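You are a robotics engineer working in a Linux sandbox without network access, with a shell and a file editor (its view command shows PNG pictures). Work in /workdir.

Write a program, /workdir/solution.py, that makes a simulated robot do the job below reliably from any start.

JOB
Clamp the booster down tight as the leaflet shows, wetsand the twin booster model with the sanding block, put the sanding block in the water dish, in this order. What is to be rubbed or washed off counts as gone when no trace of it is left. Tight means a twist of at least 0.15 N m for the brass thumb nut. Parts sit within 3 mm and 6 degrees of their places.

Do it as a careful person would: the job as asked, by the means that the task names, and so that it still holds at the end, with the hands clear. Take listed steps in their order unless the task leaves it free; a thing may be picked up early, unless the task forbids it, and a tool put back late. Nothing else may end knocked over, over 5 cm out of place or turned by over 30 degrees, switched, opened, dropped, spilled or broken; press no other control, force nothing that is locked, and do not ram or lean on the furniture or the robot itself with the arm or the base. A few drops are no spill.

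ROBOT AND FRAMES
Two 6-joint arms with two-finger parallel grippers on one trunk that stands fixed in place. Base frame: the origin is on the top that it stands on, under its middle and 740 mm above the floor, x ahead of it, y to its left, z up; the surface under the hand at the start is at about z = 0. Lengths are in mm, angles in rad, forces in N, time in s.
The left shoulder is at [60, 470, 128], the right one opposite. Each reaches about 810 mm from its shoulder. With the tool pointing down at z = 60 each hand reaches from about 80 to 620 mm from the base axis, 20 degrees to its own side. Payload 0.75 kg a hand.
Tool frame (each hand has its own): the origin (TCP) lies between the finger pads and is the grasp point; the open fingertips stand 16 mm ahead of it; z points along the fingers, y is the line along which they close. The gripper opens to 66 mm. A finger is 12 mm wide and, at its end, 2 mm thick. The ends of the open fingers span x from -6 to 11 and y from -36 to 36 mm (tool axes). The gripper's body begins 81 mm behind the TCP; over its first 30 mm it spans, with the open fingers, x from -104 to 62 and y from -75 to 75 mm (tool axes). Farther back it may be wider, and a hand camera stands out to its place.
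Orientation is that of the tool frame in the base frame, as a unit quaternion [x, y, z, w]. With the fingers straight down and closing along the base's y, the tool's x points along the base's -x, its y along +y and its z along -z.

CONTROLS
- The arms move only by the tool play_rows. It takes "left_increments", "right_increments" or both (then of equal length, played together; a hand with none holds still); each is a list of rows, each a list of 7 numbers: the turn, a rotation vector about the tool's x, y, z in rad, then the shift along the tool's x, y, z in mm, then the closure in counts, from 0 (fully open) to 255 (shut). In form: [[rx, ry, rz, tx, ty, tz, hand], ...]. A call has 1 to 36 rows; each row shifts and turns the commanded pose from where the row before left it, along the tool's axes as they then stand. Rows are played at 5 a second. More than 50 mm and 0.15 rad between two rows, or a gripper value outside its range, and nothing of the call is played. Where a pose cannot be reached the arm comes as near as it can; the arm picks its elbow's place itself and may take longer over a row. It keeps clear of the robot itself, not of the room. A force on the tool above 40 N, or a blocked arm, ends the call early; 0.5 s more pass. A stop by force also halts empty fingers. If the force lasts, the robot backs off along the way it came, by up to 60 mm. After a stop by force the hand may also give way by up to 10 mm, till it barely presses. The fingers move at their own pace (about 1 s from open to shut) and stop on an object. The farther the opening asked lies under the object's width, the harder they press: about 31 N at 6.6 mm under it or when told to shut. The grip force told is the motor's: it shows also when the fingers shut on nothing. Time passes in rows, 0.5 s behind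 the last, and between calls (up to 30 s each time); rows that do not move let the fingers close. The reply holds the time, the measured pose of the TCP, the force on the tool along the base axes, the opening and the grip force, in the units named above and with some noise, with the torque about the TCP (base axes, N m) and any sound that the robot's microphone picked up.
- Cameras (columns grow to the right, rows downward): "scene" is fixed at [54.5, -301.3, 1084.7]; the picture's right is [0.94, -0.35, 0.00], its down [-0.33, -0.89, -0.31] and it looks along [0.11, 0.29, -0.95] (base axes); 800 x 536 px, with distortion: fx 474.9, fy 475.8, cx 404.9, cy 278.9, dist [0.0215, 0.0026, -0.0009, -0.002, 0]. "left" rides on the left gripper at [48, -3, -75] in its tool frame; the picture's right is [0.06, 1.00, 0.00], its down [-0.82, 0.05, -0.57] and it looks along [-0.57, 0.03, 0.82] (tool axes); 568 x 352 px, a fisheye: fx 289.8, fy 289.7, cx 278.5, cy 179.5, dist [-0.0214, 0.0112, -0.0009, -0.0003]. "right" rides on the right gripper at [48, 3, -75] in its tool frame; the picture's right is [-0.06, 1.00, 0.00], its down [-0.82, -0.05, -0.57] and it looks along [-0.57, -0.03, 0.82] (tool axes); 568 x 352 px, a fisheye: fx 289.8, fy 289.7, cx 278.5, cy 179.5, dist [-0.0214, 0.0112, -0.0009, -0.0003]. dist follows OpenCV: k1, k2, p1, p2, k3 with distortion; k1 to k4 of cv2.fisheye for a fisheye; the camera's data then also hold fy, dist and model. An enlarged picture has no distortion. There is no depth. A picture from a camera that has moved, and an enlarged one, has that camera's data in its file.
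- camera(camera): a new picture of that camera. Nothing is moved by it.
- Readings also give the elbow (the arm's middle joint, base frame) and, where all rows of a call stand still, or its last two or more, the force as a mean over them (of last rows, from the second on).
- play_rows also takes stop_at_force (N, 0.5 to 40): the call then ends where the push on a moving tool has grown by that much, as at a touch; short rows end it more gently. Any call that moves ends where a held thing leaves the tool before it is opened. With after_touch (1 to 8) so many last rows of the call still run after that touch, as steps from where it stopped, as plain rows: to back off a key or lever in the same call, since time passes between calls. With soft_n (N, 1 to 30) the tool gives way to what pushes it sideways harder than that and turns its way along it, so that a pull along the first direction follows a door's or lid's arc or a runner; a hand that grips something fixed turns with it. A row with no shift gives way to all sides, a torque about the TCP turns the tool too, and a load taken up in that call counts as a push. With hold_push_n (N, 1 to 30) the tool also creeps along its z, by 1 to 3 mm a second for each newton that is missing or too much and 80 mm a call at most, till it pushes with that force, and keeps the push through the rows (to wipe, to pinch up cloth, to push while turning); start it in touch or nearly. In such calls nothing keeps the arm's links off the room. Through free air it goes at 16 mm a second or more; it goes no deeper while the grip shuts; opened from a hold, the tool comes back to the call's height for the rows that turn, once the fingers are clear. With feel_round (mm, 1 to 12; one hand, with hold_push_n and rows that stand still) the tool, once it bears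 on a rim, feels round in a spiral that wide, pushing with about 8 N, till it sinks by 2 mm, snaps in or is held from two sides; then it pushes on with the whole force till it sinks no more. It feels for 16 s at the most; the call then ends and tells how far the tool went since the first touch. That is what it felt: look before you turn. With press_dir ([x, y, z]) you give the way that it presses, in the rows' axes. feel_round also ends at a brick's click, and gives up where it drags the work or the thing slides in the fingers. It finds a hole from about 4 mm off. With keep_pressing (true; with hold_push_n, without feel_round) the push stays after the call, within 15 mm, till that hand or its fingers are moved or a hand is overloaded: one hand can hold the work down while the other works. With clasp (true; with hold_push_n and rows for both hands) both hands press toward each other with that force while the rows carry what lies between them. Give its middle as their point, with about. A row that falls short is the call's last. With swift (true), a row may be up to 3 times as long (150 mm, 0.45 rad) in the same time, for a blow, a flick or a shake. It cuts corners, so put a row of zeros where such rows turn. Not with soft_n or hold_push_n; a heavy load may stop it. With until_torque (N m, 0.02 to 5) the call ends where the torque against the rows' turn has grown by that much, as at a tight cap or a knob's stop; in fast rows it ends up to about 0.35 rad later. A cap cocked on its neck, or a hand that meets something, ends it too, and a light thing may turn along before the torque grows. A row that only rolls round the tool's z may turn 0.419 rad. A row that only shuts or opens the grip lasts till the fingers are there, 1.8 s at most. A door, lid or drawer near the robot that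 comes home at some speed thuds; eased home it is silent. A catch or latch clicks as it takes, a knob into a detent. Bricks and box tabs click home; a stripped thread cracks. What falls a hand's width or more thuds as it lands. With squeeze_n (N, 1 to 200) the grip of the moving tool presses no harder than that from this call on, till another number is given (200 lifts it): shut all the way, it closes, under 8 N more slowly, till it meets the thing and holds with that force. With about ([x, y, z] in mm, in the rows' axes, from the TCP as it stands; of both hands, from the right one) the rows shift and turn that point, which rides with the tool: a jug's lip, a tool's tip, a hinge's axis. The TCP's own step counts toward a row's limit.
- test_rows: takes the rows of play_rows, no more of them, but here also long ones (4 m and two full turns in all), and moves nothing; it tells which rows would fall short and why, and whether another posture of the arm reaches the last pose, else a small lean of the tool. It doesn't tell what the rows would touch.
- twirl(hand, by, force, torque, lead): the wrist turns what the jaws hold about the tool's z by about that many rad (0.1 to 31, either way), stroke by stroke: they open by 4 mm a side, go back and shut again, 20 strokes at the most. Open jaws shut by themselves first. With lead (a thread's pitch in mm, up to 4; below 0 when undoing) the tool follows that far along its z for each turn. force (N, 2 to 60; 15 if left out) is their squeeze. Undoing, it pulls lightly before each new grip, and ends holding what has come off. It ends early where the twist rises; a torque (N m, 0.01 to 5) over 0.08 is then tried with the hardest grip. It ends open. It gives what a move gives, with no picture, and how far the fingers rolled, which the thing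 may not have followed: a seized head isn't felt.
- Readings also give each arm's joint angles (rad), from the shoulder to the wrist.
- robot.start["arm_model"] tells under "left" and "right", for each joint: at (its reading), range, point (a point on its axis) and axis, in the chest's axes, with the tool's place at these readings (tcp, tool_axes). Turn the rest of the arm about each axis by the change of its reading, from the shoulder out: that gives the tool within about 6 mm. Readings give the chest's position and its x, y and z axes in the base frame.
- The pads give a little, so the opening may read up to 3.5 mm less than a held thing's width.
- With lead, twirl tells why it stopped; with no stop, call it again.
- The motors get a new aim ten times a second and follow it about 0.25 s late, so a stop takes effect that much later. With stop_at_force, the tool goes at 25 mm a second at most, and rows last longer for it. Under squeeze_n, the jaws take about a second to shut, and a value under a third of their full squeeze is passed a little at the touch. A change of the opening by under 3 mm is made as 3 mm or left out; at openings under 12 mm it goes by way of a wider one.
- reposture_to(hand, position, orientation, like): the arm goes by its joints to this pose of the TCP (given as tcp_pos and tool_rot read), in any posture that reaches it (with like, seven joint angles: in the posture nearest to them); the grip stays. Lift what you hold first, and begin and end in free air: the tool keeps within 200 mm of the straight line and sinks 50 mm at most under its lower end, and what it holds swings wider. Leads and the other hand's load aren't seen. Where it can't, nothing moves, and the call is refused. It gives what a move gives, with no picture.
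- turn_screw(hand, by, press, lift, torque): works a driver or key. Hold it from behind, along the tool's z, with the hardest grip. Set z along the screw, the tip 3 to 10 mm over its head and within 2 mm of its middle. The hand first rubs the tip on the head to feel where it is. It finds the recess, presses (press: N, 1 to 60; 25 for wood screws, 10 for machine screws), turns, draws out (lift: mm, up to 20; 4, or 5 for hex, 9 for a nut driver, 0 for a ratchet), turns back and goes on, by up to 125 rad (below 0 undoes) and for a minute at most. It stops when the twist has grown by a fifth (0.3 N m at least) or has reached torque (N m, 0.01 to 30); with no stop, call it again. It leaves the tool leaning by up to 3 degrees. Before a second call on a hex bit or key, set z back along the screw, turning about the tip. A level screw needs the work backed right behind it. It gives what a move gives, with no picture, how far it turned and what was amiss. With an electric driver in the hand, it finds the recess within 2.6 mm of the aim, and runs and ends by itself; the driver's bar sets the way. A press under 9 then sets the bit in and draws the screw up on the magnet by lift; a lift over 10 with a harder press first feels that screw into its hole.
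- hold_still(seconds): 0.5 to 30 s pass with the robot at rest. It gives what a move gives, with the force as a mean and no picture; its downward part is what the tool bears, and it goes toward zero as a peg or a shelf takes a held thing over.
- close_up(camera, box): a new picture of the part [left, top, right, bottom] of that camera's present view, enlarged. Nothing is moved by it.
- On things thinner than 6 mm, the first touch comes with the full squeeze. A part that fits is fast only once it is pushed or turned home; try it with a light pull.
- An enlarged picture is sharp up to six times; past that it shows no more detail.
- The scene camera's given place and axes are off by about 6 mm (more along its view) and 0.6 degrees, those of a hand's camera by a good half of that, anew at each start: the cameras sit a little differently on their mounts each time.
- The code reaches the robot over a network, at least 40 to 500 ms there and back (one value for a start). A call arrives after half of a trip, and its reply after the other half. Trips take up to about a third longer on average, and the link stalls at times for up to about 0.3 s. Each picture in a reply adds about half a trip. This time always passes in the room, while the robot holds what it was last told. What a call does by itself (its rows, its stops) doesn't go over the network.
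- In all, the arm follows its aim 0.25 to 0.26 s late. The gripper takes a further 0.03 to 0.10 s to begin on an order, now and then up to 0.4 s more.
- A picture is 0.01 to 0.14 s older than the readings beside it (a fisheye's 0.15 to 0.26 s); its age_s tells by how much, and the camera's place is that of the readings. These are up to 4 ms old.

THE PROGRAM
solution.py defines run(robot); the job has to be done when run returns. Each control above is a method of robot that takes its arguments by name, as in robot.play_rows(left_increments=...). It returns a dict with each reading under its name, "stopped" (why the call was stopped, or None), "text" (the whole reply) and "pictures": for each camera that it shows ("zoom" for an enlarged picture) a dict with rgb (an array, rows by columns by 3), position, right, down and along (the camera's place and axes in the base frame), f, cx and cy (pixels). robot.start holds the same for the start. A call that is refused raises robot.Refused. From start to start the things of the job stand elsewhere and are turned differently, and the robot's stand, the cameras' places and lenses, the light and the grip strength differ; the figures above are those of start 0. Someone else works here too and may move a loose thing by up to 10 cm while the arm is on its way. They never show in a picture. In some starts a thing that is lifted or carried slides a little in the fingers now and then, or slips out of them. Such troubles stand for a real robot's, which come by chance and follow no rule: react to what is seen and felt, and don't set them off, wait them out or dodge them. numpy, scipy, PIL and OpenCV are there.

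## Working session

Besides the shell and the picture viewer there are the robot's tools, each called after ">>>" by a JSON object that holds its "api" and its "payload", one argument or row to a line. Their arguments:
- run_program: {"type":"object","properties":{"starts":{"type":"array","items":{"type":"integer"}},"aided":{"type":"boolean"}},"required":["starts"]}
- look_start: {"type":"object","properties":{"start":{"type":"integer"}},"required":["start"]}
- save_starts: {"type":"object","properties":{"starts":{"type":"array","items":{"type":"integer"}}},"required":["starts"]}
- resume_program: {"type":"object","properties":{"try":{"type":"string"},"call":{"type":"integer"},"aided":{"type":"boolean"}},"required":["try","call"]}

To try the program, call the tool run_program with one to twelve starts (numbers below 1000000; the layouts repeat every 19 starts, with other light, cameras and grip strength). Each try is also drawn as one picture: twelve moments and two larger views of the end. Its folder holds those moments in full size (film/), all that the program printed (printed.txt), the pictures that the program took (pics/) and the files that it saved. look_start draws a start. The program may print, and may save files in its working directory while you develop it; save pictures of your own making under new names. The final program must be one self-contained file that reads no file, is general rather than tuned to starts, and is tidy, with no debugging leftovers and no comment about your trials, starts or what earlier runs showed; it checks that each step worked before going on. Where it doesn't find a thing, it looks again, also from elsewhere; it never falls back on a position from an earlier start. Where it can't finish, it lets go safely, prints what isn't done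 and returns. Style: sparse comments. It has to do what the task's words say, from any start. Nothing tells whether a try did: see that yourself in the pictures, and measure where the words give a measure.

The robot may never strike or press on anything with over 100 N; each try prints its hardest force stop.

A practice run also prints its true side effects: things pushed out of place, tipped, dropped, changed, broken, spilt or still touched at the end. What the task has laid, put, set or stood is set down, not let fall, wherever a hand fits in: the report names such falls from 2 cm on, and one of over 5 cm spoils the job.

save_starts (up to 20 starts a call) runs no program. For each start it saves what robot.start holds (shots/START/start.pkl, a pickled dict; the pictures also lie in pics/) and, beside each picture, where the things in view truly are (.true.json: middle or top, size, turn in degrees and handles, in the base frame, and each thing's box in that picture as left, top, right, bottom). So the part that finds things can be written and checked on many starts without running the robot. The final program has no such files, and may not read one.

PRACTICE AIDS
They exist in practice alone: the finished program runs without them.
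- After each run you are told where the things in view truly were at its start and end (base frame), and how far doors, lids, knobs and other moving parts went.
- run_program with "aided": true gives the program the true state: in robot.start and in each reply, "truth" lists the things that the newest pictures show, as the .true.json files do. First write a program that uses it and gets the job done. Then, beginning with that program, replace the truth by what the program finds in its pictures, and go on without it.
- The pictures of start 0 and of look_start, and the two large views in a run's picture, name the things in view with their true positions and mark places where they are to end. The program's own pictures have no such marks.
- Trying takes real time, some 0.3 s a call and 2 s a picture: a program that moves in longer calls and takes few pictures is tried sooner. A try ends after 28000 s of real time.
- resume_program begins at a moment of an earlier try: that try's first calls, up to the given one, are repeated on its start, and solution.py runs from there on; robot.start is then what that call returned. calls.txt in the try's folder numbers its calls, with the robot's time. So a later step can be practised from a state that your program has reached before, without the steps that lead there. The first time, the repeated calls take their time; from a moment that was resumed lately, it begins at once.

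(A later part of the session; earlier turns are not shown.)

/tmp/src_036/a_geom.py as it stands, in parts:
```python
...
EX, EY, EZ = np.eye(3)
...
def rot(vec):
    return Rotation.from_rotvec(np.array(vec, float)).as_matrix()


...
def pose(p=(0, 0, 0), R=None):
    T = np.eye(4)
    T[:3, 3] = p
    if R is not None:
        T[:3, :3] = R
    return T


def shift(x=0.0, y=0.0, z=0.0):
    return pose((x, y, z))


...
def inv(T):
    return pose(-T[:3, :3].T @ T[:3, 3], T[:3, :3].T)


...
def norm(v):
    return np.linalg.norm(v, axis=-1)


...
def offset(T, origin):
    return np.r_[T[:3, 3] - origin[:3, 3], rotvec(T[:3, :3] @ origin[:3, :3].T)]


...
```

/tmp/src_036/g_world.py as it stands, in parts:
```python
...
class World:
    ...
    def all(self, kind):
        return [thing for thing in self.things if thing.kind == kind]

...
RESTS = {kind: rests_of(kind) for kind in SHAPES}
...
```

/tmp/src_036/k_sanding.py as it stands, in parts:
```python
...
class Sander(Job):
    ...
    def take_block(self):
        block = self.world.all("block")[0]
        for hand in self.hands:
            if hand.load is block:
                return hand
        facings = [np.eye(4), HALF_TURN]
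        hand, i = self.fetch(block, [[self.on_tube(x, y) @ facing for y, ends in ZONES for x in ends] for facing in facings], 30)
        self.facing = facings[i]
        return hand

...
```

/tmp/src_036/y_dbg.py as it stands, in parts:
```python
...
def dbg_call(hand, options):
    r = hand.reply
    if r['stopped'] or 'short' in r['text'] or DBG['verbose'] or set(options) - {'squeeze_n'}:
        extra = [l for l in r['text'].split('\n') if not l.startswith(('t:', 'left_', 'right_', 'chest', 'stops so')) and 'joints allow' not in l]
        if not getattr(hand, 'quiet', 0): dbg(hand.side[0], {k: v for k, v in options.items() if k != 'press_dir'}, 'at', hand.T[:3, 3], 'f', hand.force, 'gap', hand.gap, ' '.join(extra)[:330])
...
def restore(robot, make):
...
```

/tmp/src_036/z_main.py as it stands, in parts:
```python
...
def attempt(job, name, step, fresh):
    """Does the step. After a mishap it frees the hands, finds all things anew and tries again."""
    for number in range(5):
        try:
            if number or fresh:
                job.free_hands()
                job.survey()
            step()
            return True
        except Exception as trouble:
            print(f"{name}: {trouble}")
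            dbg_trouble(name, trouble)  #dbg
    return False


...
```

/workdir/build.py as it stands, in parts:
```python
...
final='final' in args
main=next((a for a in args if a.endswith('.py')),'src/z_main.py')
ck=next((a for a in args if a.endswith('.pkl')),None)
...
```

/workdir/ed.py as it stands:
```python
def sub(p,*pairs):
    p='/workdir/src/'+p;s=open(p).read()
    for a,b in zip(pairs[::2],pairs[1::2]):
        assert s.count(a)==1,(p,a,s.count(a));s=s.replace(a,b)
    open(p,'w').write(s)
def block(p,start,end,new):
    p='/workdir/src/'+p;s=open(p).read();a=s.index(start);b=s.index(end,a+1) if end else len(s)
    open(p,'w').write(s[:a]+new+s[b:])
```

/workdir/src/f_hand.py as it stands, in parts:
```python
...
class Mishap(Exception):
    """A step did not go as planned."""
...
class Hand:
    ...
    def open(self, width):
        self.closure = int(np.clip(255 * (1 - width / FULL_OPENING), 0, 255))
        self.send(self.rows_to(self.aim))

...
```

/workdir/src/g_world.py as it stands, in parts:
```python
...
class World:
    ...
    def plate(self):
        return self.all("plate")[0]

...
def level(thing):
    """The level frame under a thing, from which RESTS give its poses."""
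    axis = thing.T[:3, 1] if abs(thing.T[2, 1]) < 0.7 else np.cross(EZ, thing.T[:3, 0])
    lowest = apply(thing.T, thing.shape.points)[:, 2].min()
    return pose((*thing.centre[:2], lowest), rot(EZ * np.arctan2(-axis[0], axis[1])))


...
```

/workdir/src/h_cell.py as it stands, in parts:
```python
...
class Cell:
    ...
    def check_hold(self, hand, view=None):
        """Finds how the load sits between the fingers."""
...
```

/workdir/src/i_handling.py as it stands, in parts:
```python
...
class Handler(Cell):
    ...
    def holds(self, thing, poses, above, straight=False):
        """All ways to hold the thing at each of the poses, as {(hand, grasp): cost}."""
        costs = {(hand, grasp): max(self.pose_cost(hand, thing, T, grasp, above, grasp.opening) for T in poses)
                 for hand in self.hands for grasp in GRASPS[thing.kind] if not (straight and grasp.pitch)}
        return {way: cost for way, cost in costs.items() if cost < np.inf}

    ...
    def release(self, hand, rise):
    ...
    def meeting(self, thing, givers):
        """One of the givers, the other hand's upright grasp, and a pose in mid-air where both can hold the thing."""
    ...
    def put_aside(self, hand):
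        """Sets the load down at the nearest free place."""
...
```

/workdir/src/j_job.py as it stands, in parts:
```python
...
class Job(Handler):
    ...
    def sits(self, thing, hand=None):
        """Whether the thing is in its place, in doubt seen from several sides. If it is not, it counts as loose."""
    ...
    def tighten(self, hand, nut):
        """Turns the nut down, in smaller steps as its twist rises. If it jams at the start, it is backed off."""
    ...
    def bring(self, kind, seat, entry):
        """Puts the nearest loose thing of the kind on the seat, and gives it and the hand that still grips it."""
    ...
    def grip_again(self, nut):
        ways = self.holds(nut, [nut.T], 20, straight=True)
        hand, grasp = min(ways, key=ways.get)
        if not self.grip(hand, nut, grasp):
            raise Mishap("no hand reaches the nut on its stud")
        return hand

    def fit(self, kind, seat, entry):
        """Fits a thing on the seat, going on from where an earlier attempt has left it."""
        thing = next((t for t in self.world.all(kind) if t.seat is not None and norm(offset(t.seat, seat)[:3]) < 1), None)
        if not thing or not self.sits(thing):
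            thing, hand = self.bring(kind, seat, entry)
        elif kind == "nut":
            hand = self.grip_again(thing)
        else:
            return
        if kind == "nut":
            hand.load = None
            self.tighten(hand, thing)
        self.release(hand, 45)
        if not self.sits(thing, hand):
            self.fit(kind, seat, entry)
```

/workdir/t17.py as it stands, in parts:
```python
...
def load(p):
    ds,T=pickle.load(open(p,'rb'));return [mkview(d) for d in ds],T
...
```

```bash
cd /workdir && python - <<'E'
from ed import *
block('j_job.py','    def fit(self',None,'''    def fit(self, kind, seat, entry):
        """Fits a thing on the seat, going on from where an earlier attempt has left it."""
        thing = next((t for t in self.world.all(kind) if t.seat is not None and norm(offset(t.seat, seat)[:3]) < 1), None)
        there = thing and (thing.turned > 4 or self.sits(thing))
        if kind == "nut":
            thing, hand = (thing, self.grip_again(thing)) if there else self.bring(kind, seat, entry)
            hand.load = None
            self.tighten(hand, thing)
            return self.release(hand, 45)
        for _ in range(3):
            if there:
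                return
            thing, hand = self.bring(kind, seat, entry)
            self.release(hand, 45)
            there = self.sits(thing, hand)
        if not there:
            raise Mishap(f"the {kind} does not stay in its place")
''')
sub('j_job.py','''        ways = self.holds(nut, [nut.T], 20, straight=True)
        hand, grasp = min(ways, key=ways.get)
''','''        nut.T, nut.doubt = self.world.plate.T @ shift(z=3) @ nut.seat, 8.0
        ways = self.holds(nut, [nut.T], 20, straight=True)
        hand, grasp = min(ways, key=ways.get)
''')
sub('k_sanding.py','''            if hand.load is block:
                return hand
''','''            if hand.load is block:
                self.check_hold(hand)
                if norm(offset(hand.hold, inv(hand.grasp.T)) * [1, 1, 1, 20, 20, 20]) < 6:
                    return hand
                self.put_aside(hand)
''')
sub('z_main.py','range(5)','range(7)')
sub('y_dbg.py',"set(options) - {'squeeze_n'}","set(options) - {'until_torque'}")
E
cat > off.py <<'E'
from dev import *
class Fake:
    Refused=Exception
def offline(ck):
    g=restore.__globals__;g['RESUME']=base64.b64encode(open(ck,'rb').read()).decode()
    r=Fake();r.start=pickle.load(open('shots/1/start.pkl','rb'))
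    return restore(r,Sander)
E
cat > t24.py <<'E'
from off import *
c=offline('runs/036_start110/ck_66.pkl')
for kind in ('bar','saddle','nut','block'):
    th=c.world.all(kind)[0];L=level(th)
    for k,rest in enumerate(RESTS[kind][1:]):
      for xy,a in (((200,200),0.3),((400,-250),1.7)):
        th.T=pose((*xy,8),rot(EZ*a))@rest;t0=time.time()
        giv=sorted(c.holds(th,[th.T],20).items(),key=lambda i:i[1])
        print(kind,k+1,len(giv),end=' ')
        try: c.meeting(th,giv)
        except Mishap as e: print(e)
        if time.time()-t0>3: print('slow',time.time()-t0)
    th.T=L@RESTS[kind][0]
E
python t24.py | cut -c1-210
```

```text
bar 1 13 [66] meeting bar left 10 -20 [ 0.  28.8 21.4] 7.5 [220 160 185] -20 [[0.7, -0.3, 2.2, 0.9, 1.1, 2.7], [1.3, 0.5, 1.2, -0.0, 0.6, -1.3], [0.4, -0.3, 2.0, 0.8, 1.5, 2.7], [1.3, 0.2, 1.4, -0.1, 0.7, -1.3]
bar 1 13 [66] meeting bar right 10 -20 [ 0.  28.8 21.4] 7.5 [220 160 185] 0 [[1.2, 0.5, 1.1, 0.4, 0.7, 1.4], [0.8, -0.5, 2.3, 0.8, 0.8, 0.2], [1.2, 0.3, 1.3, 0.4, 0.8, 1.4], [0.5, -0.7, 2.2, 0.7, 1.2, 0.2]]
bar 2 11 [66] meeting bar left 10 -20 [ 0.  28.8 21.4] 7.5 [220 160 185] 0 [[0.8, -0.4, 2.3, 0.8, 0.8, 0.6], [1.3, 0.5, 1.2, 0.4, 0.7, 0.9], [0.5, -0.6, 2.2, 0.7, 1.2, 0.6], [1.2, 0.2, 1.4, 0.4, 0.8, 0.9]]
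bar 2 13 [66] meeting bar right 10 -20 [ 0.  28.8 21.4] 7.5 [220  80 185] 0 [[1.2, 0.3, 1.5, 0.5, 0.6, -2.6], [0.9, -0.2, 2.1, 0.8, 0.7, -2.6], [1.1, 0.0, 1.6, 0.5, 0.8, -2.6], [0.7, -0.4, 2.0, 0.7, 1.0, -2.6]]
bar 3 13 the hands cannot turn the bar upright
slow 3.7099685668945312
bar 3 13 the hands cannot turn the bar upright
slow 3.033520221710205
saddle 1 13 [66] meeting saddle left 10 10 [ 0.  33.1 20.3] 7.0 [220  80 185] 20 [[1.2, -0.2, 2.2, 0.1, 0.5, -1.9], [1.0, 0.4, 1.3, 0.8, 1.0, 0.6], [1.2, -0.5, 2.2, 0.1, 0.7, -1.9], [0.9, 0.3, 1.3, 0.8, 1.2, 0.
saddle 1 13 [66] meeting saddle right 10 10 [ 0.  33.1 20.3] 7.0 [220 160 185] 20 [[1.1, 0.7, 0.9, 0.7, 1.0, 0.8], [1.2, -0.5, 2.4, 0.1, 0.5, -1.9], [1.0, 0.5, 1.0, 0.7, 1.2, 0.8], [1.1, -0.8, 2.3, 0.1, 0.9, -1
saddle 2 13 [66] meeting saddle left 10 10 [ 0.  33.1 20.3] 7.0 [220 160 185] 0 [[0.8, -0.4, 2.3, 0.8, 0.8, 0.5], [1.3, 0.5, 1.2, 0.4, 0.7, -2.2], [0.5, -0.6, 2.2, 0.7, 1.2, 0.5], [1.2, 0.2, 1.4, 0.4, 0.8, -2.2
saddle 2 13 [66] meeting saddle right 10 10 [ 0.  33.1 20.3] 7.0 [220 160 185] 0 [[1.2, 0.5, 1.1, 0.4, 0.7, -2.2], [0.7, -0.3, 2.2, 0.8, 0.9, 0.4], [1.2, 0.3, 1.3, 0.4, 0.8, -2.3], [0.4, -0.5, 2.1, 0.8, 1.3, 0.
saddle 3 13 the hands cannot turn the saddle upright
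slow 3.605797529220581
saddle 3 13 the hands cannot turn the saddle upright
slow 3.006377696990967
nut 1 13 [66] meeting nut left 0 -10 [ 2.   0.  21.4] 3.2 [220 160 185] 20 [[1.0, -0.5, 2.4, 0.4, 0.4, -2.1], [1.1, 0.6, 1.0, 0.8, 1.0, -1.0], [0.9, -0.8, 2.4, 0.4, 0.8, -2.1], [1.0, 0.4, 1.2, 0.8, 1.1, -1.1]]
nut 1 13 [66] meeting nut right 0 -10 [ 2.   0.  21.4] 3.2 [220 160 185] 0 [[1.2, 0.5, 1.2, 0.5, 0.6, 1.0], [0.7, -0.4, 2.3, 0.9, 0.8, -1.4], [1.2, 0.2, 1.4, 0.5, 0.7, 0.9], [0.4, -0.6, 2.3, 0.8, 1.2, -1.4]]
nut 2 13 [66] meeting nut left 0 -10 [-2.   0.  21.4] 3.2 [220 160 185] 0 [[0.7, -0.4, 2.3, 0.9, 0.8, 0.1], [1.2, 0.5, 1.2, 0.5, 0.6, -0.6], [0.4, -0.6, 2.3, 0.8, 1.2, 0.2], [1.2, 0.2, 1.4, 0.5, 0.7, -0.6]]
nut 2 13 [66] meeting nut right 0 -10 [-2.   0.  21.4] 3.2 [220 160 185] 0 [[1.2, 0.5, 1.2, 0.5, 0.6, -2.1], [0.7, -0.4, 2.3, 0.9, 0.8, -1.4], [1.2, 0.2, 1.4, 0.5, 0.7, -2.2], [0.4, -0.6, 2.3, 0.8, 1.2, -1.4]]
nut 3 50 the hands cannot turn the nut upright
slow 9.5535888671875
nut 3 63 the hands cannot turn the nut upright
slow 11.143099069595337
block 1 12 [66] meeting block left 0 0 [-3.2  0.  25. ] 0.0 [220 160 185] 20 [[1.0, -0.5, 2.3, 0.3, 0.6, -2.0], [1.2, 0.7, 0.8, 0.6, 1.1, -0.9], [0.9, -0.8, 2.3, 0.3, 1.0, -2.0], [1.1, 0.5, 1.0, 0.7, 1.2, -0.9]
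block 1 14 [66] meeting block right 0 0 [-3.2  0.  25. ] 0.0 [220 160 185] 0 [[1.2, 0.5, 1.1, 0.4, 0.8, 1.1], [0.8, -0.4, 2.3, 0.7, 0.8, -1.2], [1.2, 0.3, 1.3, 0.4, 0.9, 1.1], [0.5, -0.6, 2.2, 0.7, 1.2, -1.2]]
block 2 12 [66] meeting block left 0 0 [ 3.2  0.  25. ] 0.0 [220 160 185] 0 [[0.8, -0.4, 2.3, 0.7, 0.9, 0.3], [1.2, 0.6, 1.1, 0.4, 0.8, -0.5], [0.5, -0.6, 2.1, 0.7, 1.3, 0.3], [1.2, 0.3, 1.3, 0.4, 0.9, -0.5]]
block 2 14 [66] meeting block right 0 0 [ 3.2  0.  25. ] 0.0 [220 160 185] 0 [[1.2, 0.5, 1.1, 0.4, 0.8, -2.0], [0.8, -0.4, 2.3, 0.7, 0.8, -1.2], [1.2, 0.2, 1.3, 0.4, 0.9, -2.1], [0.5, -0.6, 2.2, 0.7, 1.2, -1.2]
block 3 13 the hands cannot turn the block upright
block 3 13 the hands cannot turn the block upright
block 4 12 [66] meeting block left 0 0 [ 3.2  0.  25. ] 0.0 [220 160 185] 0 [[0.8, -0.4, 2.3, 0.7, 0.8, -1.2], [1.2, 0.5, 1.1, 0.4, 0.8, 1.1], [0.5, -0.6, 2.2, 0.7, 1.2, -1.2], [1.2, 0.3, 1.3, 0.4, 0.9, 1.1]]
block 4 13 [66] meeting block right 0 0 [ 3.2  0.  25. ] 0.0 [220 160 185] 20 [[1.2, 0.7, 0.8, 0.6, 1.1, -0.9], [1.0, -0.5, 2.3, 0.3, 0.5, -2.0], [1.1, 0.5, 1.0, 0.7, 1.2, -0.9], [0.9, -0.8, 2.3, 0.3, 0.9, -2.0
block 5 12 [66] meeting block left 0 0 [ 3.2  0.  25. ] 0.5 [220 160 185] 0 [[0.8, -0.4, 2.3, 0.7, 0.8, -1.2], [1.2, 0.5, 1.1, 0.4, 0.8, -2.0], [0.5, -0.6, 2.2, 0.7, 1.2, -1.2], [1.2, 0.3, 1.3, 0.4, 0.9, -2.1]]
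block 5 13 [66] meeting block right 0 0 [ 3.2  0.  25. ] 0.3 [220 160 185] 0 [[1.2, 0.6, 1.1, 0.4, 0.8, -0.5], [0.8, -0.4, 2.3, 0.8, 0.8, 0.3], [1.2, 0.3, 1.3, 0.4, 0.9, -0.5], [0.5, -0.6, 2.2, 0.7, 1.2, 0.3]]
```

```bash
cd /workdir && ls && wc -l src/*.py && cat build.py
```

```text
build.py
calib.py
dev.py
ed.py
exp.py
exp2.py
exp3.py
exp4.py
exp5.py
exp6.py
exp7.py
exp8.py
lg.sh
mont.py
off.py
pics
rub.py
runs
sf.py
shots
show.py
snap.py
solution.py
src
start0
t1.py
t10.py
t11.py
t12.py
t13.py
t14.py
t15.py
t16.py
t17.py
t18.py
t19.py
t2.py
t20.py
t21.py
t22.py
t23.py
t24.py
t3.py
t4.py
t5.py
t6.py
t7.py
t8.py
t9.py
v
   190 src/a_geom.py
   107 src/b_shapes.py
    41 src/base0.py
   151 src/c_vision.py
   111 src/d_search.py
    77 src/e_kin.py
   222 src/f_hand.py
   273 src/g_world.py
   246 src/h_cell.py
   213 src/i_handling.py
   172 src/j_job.py
   171 src/k_sanding.py
    32 src/x0.py
    59 src/y_dbg.py
    37 src/z_main.py
  2102 total
import sys,glob,base64,re
args=sys.argv[1:]
final='final' in args
main=next((a for a in args if a.endswith('.py')),'src/z_main.py')
ck=next((a for a in args if a.endswith('.pkl')),None)
parts=[open(f).read() for f in sorted(glob.glob('src/[a-y]_*.py'))]+[open(main).read()]
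if final:
    src=''.join(p for p in parts if not p.startswith('#dbgfile'))
    src=''.join(l.replace('#final ','') for l in src.splitlines(True) if '#dbg' not in l)
else:
    src=''.join(parts)
    if ck: src=src.replace('RESUME = None','RESUME = %r'%base64.b64encode(open(ck,'rb').read()).decode())
compile(src,'solution.py','exec');open('solution.py','w').write(src);print(len(src.splitlines()),'lines')
```

```bash
cd /workdir && cat src/a_geom.py src/b_shapes.py src/e_kin.py
```

```text
"""Assembles the sanding cradle, wet-sands the twin booster and leaves the block in the water dish."""
import contextlib
import functools
import itertools

import cv2
import numpy as np
from scipy import ndimage
from scipy.optimize import least_squares
from scipy.spatial import ConvexHull
from scipy.spatial.transform import Rotation

DEG = np.pi / 180
EX, EY, EZ = np.eye(3)


# ---------------------------------------------------------------- poses (4 x 4, mm)

def rot(vec):
    return Rotation.from_rotvec(np.array(vec, float)).as_matrix()


def rotvec(R):
    return Rotation.from_matrix(R[:3, :3]).as_rotvec()


def pose(p=(0, 0, 0), R=None):
    T = np.eye(4)
    T[:3, 3] = p
    if R is not None:
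        T[:3, :3] = R
    return T


def shift(x=0.0, y=0.0, z=0.0):
    return pose((x, y, z))


def turn(axis, angle):
    return pose(R=rot(np.asarray(axis) * angle))


def inv(T):
    return pose(-T[:3, :3].T @ T[:3, 3], T[:3, :3].T)


def apply(T, P):
    return np.asarray(P, float) @ T[:3, :3].T + T[:3, 3]


def norm(v):
    return np.linalg.norm(v, axis=-1)


def unit(v):
    return v / np.maximum(norm(v), 1e-9)[..., None]


def moved(T, d):
    return pose(T[:3, 3] + d, T[:3, :3])


def nudged(T, x):
    """T shifted by x[:3] and turned about its own origin by x[3:], both in the outer axes."""
    return pose(T[:3, 3] + x[:3], rot(x[3:]) @ T[:3, :3])


def offset(T, origin):
    return np.r_[T[:3, 3] - origin[:3, 3], rotvec(T[:3, :3] @ origin[:3, :3].T)]


def between(A, B, count):
    """Evenly spaced poses from A (left out) to B."""
    return [nudged(A, offset(B, A) * k / count) for k in range(1, count + 1)]


def heading(T):
    return np.arctan2(T[1, 0], T[0, 0])


def slope(v):
    return np.arccos(np.clip(v[2], -1, 1))


def wrap(a, period=2 * np.pi):
    return (a + period / 2) % period - period / 2


# ---------------------------------------------------------------- shapes

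class Shape:
    """Edges with their two face normals, for matching, and convex solids, for hiding and clearance."""

    def __init__(self):
        self.rows, self.solids, self.corners = [], [], []

    def edge(self, a, b, n1, n2, weight=1.0):
        """A weight of 0 marks a crease of a round face, seen only as an outline."""
        self.rows.append(np.r_[a, b, unit(np.array(n1, float)), unit(np.array(n2, float)), weight])

    def solid(self, points):
        self.solids.append(np.unique(ConvexHull(points).equations.round(4), axis=0))
        self.corners.append(np.array(points, float))
        return self

    def prism(self, outline, x0, x1, pieces=None, weight=1.0):
        """An anticlockwise outline in (y, z), drawn out along x."""
        pts = [np.array([0.0, y, z]) for y, z in outline]
        normals = [np.cross(b - a, EX) for a, b in zip(pts, pts[1:] + pts[:1])]
        for i, (a, b) in enumerate(zip(pts, pts[1:] + pts[:1])):
            self.edge(a + x0 * EX, b + x0 * EX, normals[i], -EX, weight)
            self.edge(a + x1 * EX, b + x1 * EX, normals[i], EX, weight)
            sharp = unit(normals[i - 1]) @ unit(normals[i]) < 0.3
            self.edge(a + x0 * EX, a + x1 * EX, normals[i - 1], normals[i], weight * sharp)
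        for piece in pieces or [outline]:
            self.solid([(x, y, z) for x in (x0, x1) for y, z in piece])
        return self

    def box(self, x0, x1, y0, y1, z0, z1, weight=1.0):
        return self.prism([(y0, z0), (y1, z0), (y1, z1), (y0, z1)], x0, x1, weight=weight)

    def rounded(self, points):
        """A smooth convex body, seen only by its outline."""
        hull = ConvexHull(points)
        for i, (corners, others) in enumerate(zip(hull.simplices, hull.neighbors)):
            for k, j in enumerate(others):
                if i < j and hull.equations[i, :3] @ hull.equations[j, :3] < 0.9999:
                    self.edge(*hull.points[np.delete(corners, k)], hull.equations[i, :3], hull.equations[j, :3], 0)
        return self.solid(points)

    def lathe(self, profile, at=np.eye(4), sides=32, solid=True):
        """Rows of (radius, height, edge weight), from bottom to top, turned about the z of `at`."""
        ang = np.arange(sides + 1) * 2 * np.pi / sides
        out = np.c_[np.cos(ang), np.sin(ang), 0 * ang] @ at[:3, :3].T
        mid, up = unit(out[:-1] + out[1:]), at[:3, 2]
        rings = [at[:3, 3] + out * r * (1 + 3.3 / sides ** 2) + up * h for r, h, _ in profile]
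        faces = [np.tile(-up, (sides, 1))]
        faces += [mid * (b[1] - a[1]) - up * (b[0] - a[0]) for a, b in zip(profile, profile[1:])]
        faces += [np.tile(up, (sides, 1))]
        for k, i in itertools.product(range(len(profile)), range(sides)):
            self.edge(rings[k][i], rings[k][i + 1], faces[k][i], faces[k + 1][i], profile[k][2])
            if k and profile[k][1] != profile[k - 1][1]:
                self.edge(rings[k - 1][i], rings[k][i], faces[k][i - 1], faces[k][i], 0)
        if solid:
            self.solid(np.vstack([ring[:-1:sides // 8] for ring in rings]))
        return self

    def rim(self, radius, z, facing, weight=2.0):
        """The mouth of a hole on the z axis."""
        ang = np.arange(25) * np.pi / 12
        ring = np.c_[np.cos(ang), np.sin(ang), 0 * ang] * radius * 1.006 + z * EZ
        for a, b in zip(ring, ring[1:]):
            self.edge(a, b, facing * EZ, facing * EZ, weight)
        return self

    def done(self, gains=(0.6, 1.0, 1.0)):
        """gains: how much brightness and the two colour ratios count at its edges."""
        self.gains = np.array(gains, np.float32)
        table = np.array(self.rows).reshape(-1, 13)
        self.a, self.b, self.n1, self.n2 = (table[:, i:i + 3] for i in (0, 3, 6, 9))
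        self.weight = table[:, 12]
        self.points = np.vstack(self.corners)
        self.lo, self.hi = self.points.min(0), self.points.max(0)
        self.centre = (self.lo + self.hi) / 2
        return self

    def hides(self, P, eye, grow=-0.25):
        """Which of the points P this shape hides from the eye (all in its own frame)."""
        hidden = np.zeros(len(P), bool)
        for planes in self.solids:
            f0 = P @ planes[:, :3].T + planes[:, 3] - grow
            f1 = planes[:, :3] @ eye + planes[:, 3] - grow
            t = f0 / np.where(np.abs(f0 - f1) < 1e-9, 1e-9, f0 - f1)
            enter = np.where(f0 > 0, np.where(f1 > 0, 2.0, t), 0.0).max(1)
            leave = np.where((f0 <= 0) & (f1 > 0), t, 1.0).min(1)
            hidden |= enter < leave
        return hidden

    def distance(self, P):
        """A lower bound of the distance of each point from the shape, negative inside."""
        return np.min([(P @ planes[:, :3].T + planes[:, 3]).max(1) for planes in self.solids], axis=0)

    def seen_edges(self, eye):
        view = eye - self.a
        front1, front2 = (self.n1 * view).sum(1) > 0, (self.n2 * view).sum(1) > 0
        outline = front1 != front2
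        keep = outline | (front1 & (self.weight > 0))
        weight = np.where(outline, np.maximum(self.weight, 1.0), self.weight * 0.7)
        return self.a[keep], self.b[keep], weight[keep]


# ---------------------------------------------------------------- the things (origin: middle of the underside)

BOARD_TOP = 8.0
PLATE_TOP = 14.0
DISH_FLOOR = 5.0
STUD_X = 95.0
STUD_TIP = 86.0
PIN_TIP = 34.0
TUBE_Y, TUBE_R = 22.5, 15.0
SADDLE_SEAT, BOOSTER_SEAT, BAR_SEAT, NUT_SEAT = PLATE_TOP, 26.9, 48.5, 70.4
GREY = (1.0, 0.5, 0.5)


def plate_shape():
    s, top = Shape().box(-130, 130, -54.9, 54.9, 0, PLATE_TOP), PLATE_TOP
    signs = list(itertools.product((-1, 1), repeat=2))
    for x in (-STUD_X, 0, STUD_X):
        tip = STUD_TIP if x else PIN_TIP
        s.lathe([(2.95, top, 1), (2.95, tip - 1, 0), (2.2, tip, 0)], shift(x), 16)
        for a, b in signs:
            s.lathe([(2.9, top, 1), (2.9, top + 4.6, 0), (1.5, top + 6, 0)], shift(x + a * 10.6, b * 33.8), 16)
    for a, b in signs:
        s.lathe([(3.9, top, 1), (3.9, top + 32.5, 0), (2, top + 34.4, 0)], shift(a * 118, b * 22.45), 16)
    return s.done(GREY)


def saddle_shape():
    half = [(42, 0), (42, 20.9), (37, 20.9), (27.8, 11.9), (17.1, 11.9), (7.9, 20.9)]
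    outline = half + [(-y, z) for y, z in half[::-1]]
    horn = [(42, 11.9), (42, 20.9), (37, 20.9), (27.8, 11.9)]
    pieces = [[(-42, 0), (42, 0), (42, 11.9), (-42, 11.9)], horn, [(-y, z) for y, z in horn], outline[4:8]]
    return Shape().prism(outline, -7, 7, pieces).rim(3.5, 20.9, 1).rim(3.5, 0, -1).done()


def bar_shape():
    half = [(37.1, 12), (37.1, 0), (42, 0), (42, 22)]
    foot = [(37.1, 0), (42, 0), (42, 12), (37.1, 12)]
    pieces = [[(-42, 12), (42, 12), (42, 22), (-42, 22)], foot, [(-y, z) for y, z in foot]]
    s = Shape().prism(half + [(-y, z) for y, z in half[::-1]], -7, 7, pieces)
    s.box(-6.3, 6.3, 13.5, 31.5, 8.4, 12, 0).box(-6.3, 6.3, -31.5, -13.5, 8.4, 12, 0)
    return s.rim(3.85, 22, 1).rim(3.85, 12, -1).done((1.0, 1.7, 1.4))


def nut_shape():
    s = Shape().lathe([(6.5, 0, 1), (6.5, 6, 0)]).lathe([(12.9, 6, 0), (13.25, 6.3, 0), (13.25, 15.2, 0), (12.9, 16, 1)])
    return s.rim(3.8, 16, 1).rim(3.3, 0, -1, 1).done()


def booster_shape():
    s = Shape()
    for y in (-TUBE_Y, TUBE_Y):
        s.lathe([(13, -111, 1), (15.1, -107.5, 0), (15.1, 97, 0), (13.2, 111.4, 1)],
                shift(0, y, TUBE_R) @ turn(EY, np.pi / 2))
    for x in (-66, 82):
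        for dx in (-6.2, 6.2):
            s.edge((x + dx, -8, 20), (x + dx, 8, 20), EZ, np.sign(dx) * EX, 2)
        s.solid(list(itertools.product((x - 6, x + 6), (-8, 8), (10, 20))))
        s.solid(list(itertools.product((x - 6, x + 6), (-2, 2), (20, 33))))
    return s.done(GREY)


def block_shape():
    half, ways = np.array([22, 13.6]), [(1, 0), (0.707, 0.707), (0, 1)]
    s = Shape().rounded([(*((half - 1.5 + np.multiply(way, radius)) * signs), z) for way in ways
                         for signs in itertools.product((-1, 1), repeat=2) for radius, z in ((1.5, 0), (1.5, 22.5), (0.6, 23.9))])
    ring = np.c_[half * [(1, 1), (-1, 1), (-1, -1), (1, -1)], [4.3] * 4]
    for a, b in zip(ring, np.roll(ring, -1, 0)):
        s.edge(a + 1.5 * unit(b - a), b - 1.5 * unit(b - a), np.cross(b - a, EZ), np.cross(b - a, EZ))
    return s.done()


def dish_shape():
    s = Shape().lathe([(49, 0, 1), (53.5, 32, 1)], sides=48, solid=False).rim(50.3, 32, 1, 1)
    ring = [rot(EZ * a * DEG) @ EX for a in range(0, 361, 30)]
    for pair in zip(ring, ring[1:]):
        s.solid([way * radius + z * EZ for way in pair for radius, z in ((46, 0), (49, 0), (50.3, 32), (53.5, 32))])
    return s.solid([way * 49 + z * EZ for way in ring[1:] for z in (0, DISH_FLOOR)]).done((1, 1, 1))


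@functools.lru_cache
def finger_shape(gap, length=97.0):
    s = Shape()
    for k in (-1, 1):
        tip = np.array([[5, 0, 16], [-5, 0, 16], [-5, 1.7, 16], [5, 1.7, 16]])
        back = tip + np.array([[6.3, 0, -30], [-9.8, 2.7, -30], [-9.8, 13.1, -30], [6.3, 13.1, -30]]) * length / 30
        tip, back = (tip + gap / 2 * EY) * [1, k, 1], (back + gap / 2 * EY) * [1, k, 1]
        normals = [np.cross(tip[(i + 1) % 4] - tip[i], back[i] - tip[i]) for i in range(4)]
        normals = [n * np.sign(n @ (tip[i] - np.vstack([tip, back]).mean(0))) for i, n in enumerate(normals)]
        for i in range(4):
            s.edge(tip[i], tip[(i + 1) % 4], normals[i], EZ, 0)
            s.edge(tip[i], back[i], normals[i - 1], normals[i], 0)
        s.solid(np.vstack([tip, back]))
    return s.done(GREY)


SHAPES = {
    "plate": plate_shape(),
    "saddle": saddle_shape(),
    "bar": bar_shape(),
    "nut": nut_shape(),
    "booster": booster_shape(),
    "block": block_shape(),
    "dish": dish_shape(),
    "board": Shape().box(-400, 400, -160, 160, 0, BOARD_TOP).done(),
}


# ---------------------------------------------------------------- arm geometry

JOINTS = [0, 1, 3, 4, 5, 6]
DOWN = np.diag([-1.0, 1.0, -1.0])


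def screw(axis, point, angle):
    K = np.array([[0, -axis[2], axis[1]], [axis[2], 0, -axis[0]], [-axis[1], axis[0], 0]])
    R = np.eye(3) + np.sin(angle) * K + (1 - np.cos(angle)) * K @ K
    return pose(point - R @ point, R)


def angle_about(axis, a, b):
    a, b = a - axis * (axis @ a), b - axis * (axis @ b)
    return np.arctan2(axis @ np.cross(a, b), a @ b)


class Chain:
    """Six joints: a turntable, two parallel hinges and a ball wrist."""

    def __init__(self, model, chest):
        self.range = np.array(model["range"], float)[JOINTS]
        self.axes = unit(np.array(model["axis"], float)[JOINTS]) @ chest[:3, :3].T
        self.points = apply(chest, np.array(model["point"], float)[JOINTS])
        u, _, vt = np.linalg.svd(np.array(model["tool_axes"], float).T)
        self.tool = chest @ pose(model["tcp"], u @ vt)
        links = self.links(-np.array(model["at"], float)[JOINTS])
        self.axes = np.array([T[:3, :3] @ a for T, a in zip(links, self.axes)])
        self.points = np.array([apply(T, p) for T, p in zip(links, self.points)])
        self.tool = links[-1] @ self.tool
        self.shoulder, self.wrist = self.points[1], apply(inv(self.tool), self.points[4])
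        self.upper, self.fore = self.points[2] - self.points[1], self.points[4] - self.points[2]
        self.span = norm(self.upper) + norm(self.fore)

    def links(self, q):
        return list(itertools.accumulate(map(screw, self.axes, self.points, q), np.matmul))

    def forward(self, q):
        return self.links(q)[-1] @ self.tool

    def jacobian(self, q):
        links = self.links(q)
        tip = (links[-1] @ self.tool)[:3, 3]
        axes = np.array([T[:3, :3] @ a for T, a in zip(links, self.axes)])
        points = np.array([apply(T, p) for T, p in zip(links, self.points)])
        return np.vstack([np.cross(axes, tip - points).T, axes.T])

    def slack(self, T):
        """How much farther the wrist could be stretched out, in mm."""
        return self.span - norm(apply(T, self.wrist) - self.shoulder)

    def refine(self, q, T):
        """The joint angles next to q that give the pose T."""
        weights = np.array([1, 1, 1, 200, 200, 200])
        for _ in range(2):
            J = self.jacobian(q) * weights[:, None]
            q = q + np.linalg.solve(J.T @ J + 10 * np.eye(6), J.T @ (offset(T, self.forward(q)) * weights))
        return q

    def inverse(self, T):
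        """Joint angles with the elbow up and the wrist bent down, for a pose within reach."""
        a, w = self.axes, apply(T, self.wrist) - self.shoulder
        q = np.zeros(6)
        q[0] = angle_about(a[0], EX, w)
        w = screw(a[0], np.zeros(3), -q[0])[:3, :3] @ w
        bend = (w @ w - self.upper @ self.upper - self.fore @ self.fore) / (2 * norm(self.upper) * norm(self.fore))
        q[2] = np.arccos(np.clip(bend, -1, 1)) * np.sign(a[2][1]) - angle_about(a[2], self.upper, self.fore)
        q[1] = angle_about(a[1], self.upper + screw(a[2], np.zeros(3), q[2])[:3, :3] @ self.fore, w)
        R = self.links(q[:3])[-1][:3, :3].T @ T[:3, :3] @ self.tool[:3, :3].T
        spin = R @ a[5]
        q[4] = np.arccos(np.clip(spin @ a[5], -1, 1))
        q[3] = angle_about(a[3], screw(a[4], np.zeros(3), q[4])[:3, :3] @ a[5], spin)
        rest = (screw(a[3], np.zeros(3), q[3]) @ screw(a[4], np.zeros(3), q[4]))[:3, :3].T @ R
        q[5] = angle_about(a[5], a[4], rest @ a[4])
        return q
```

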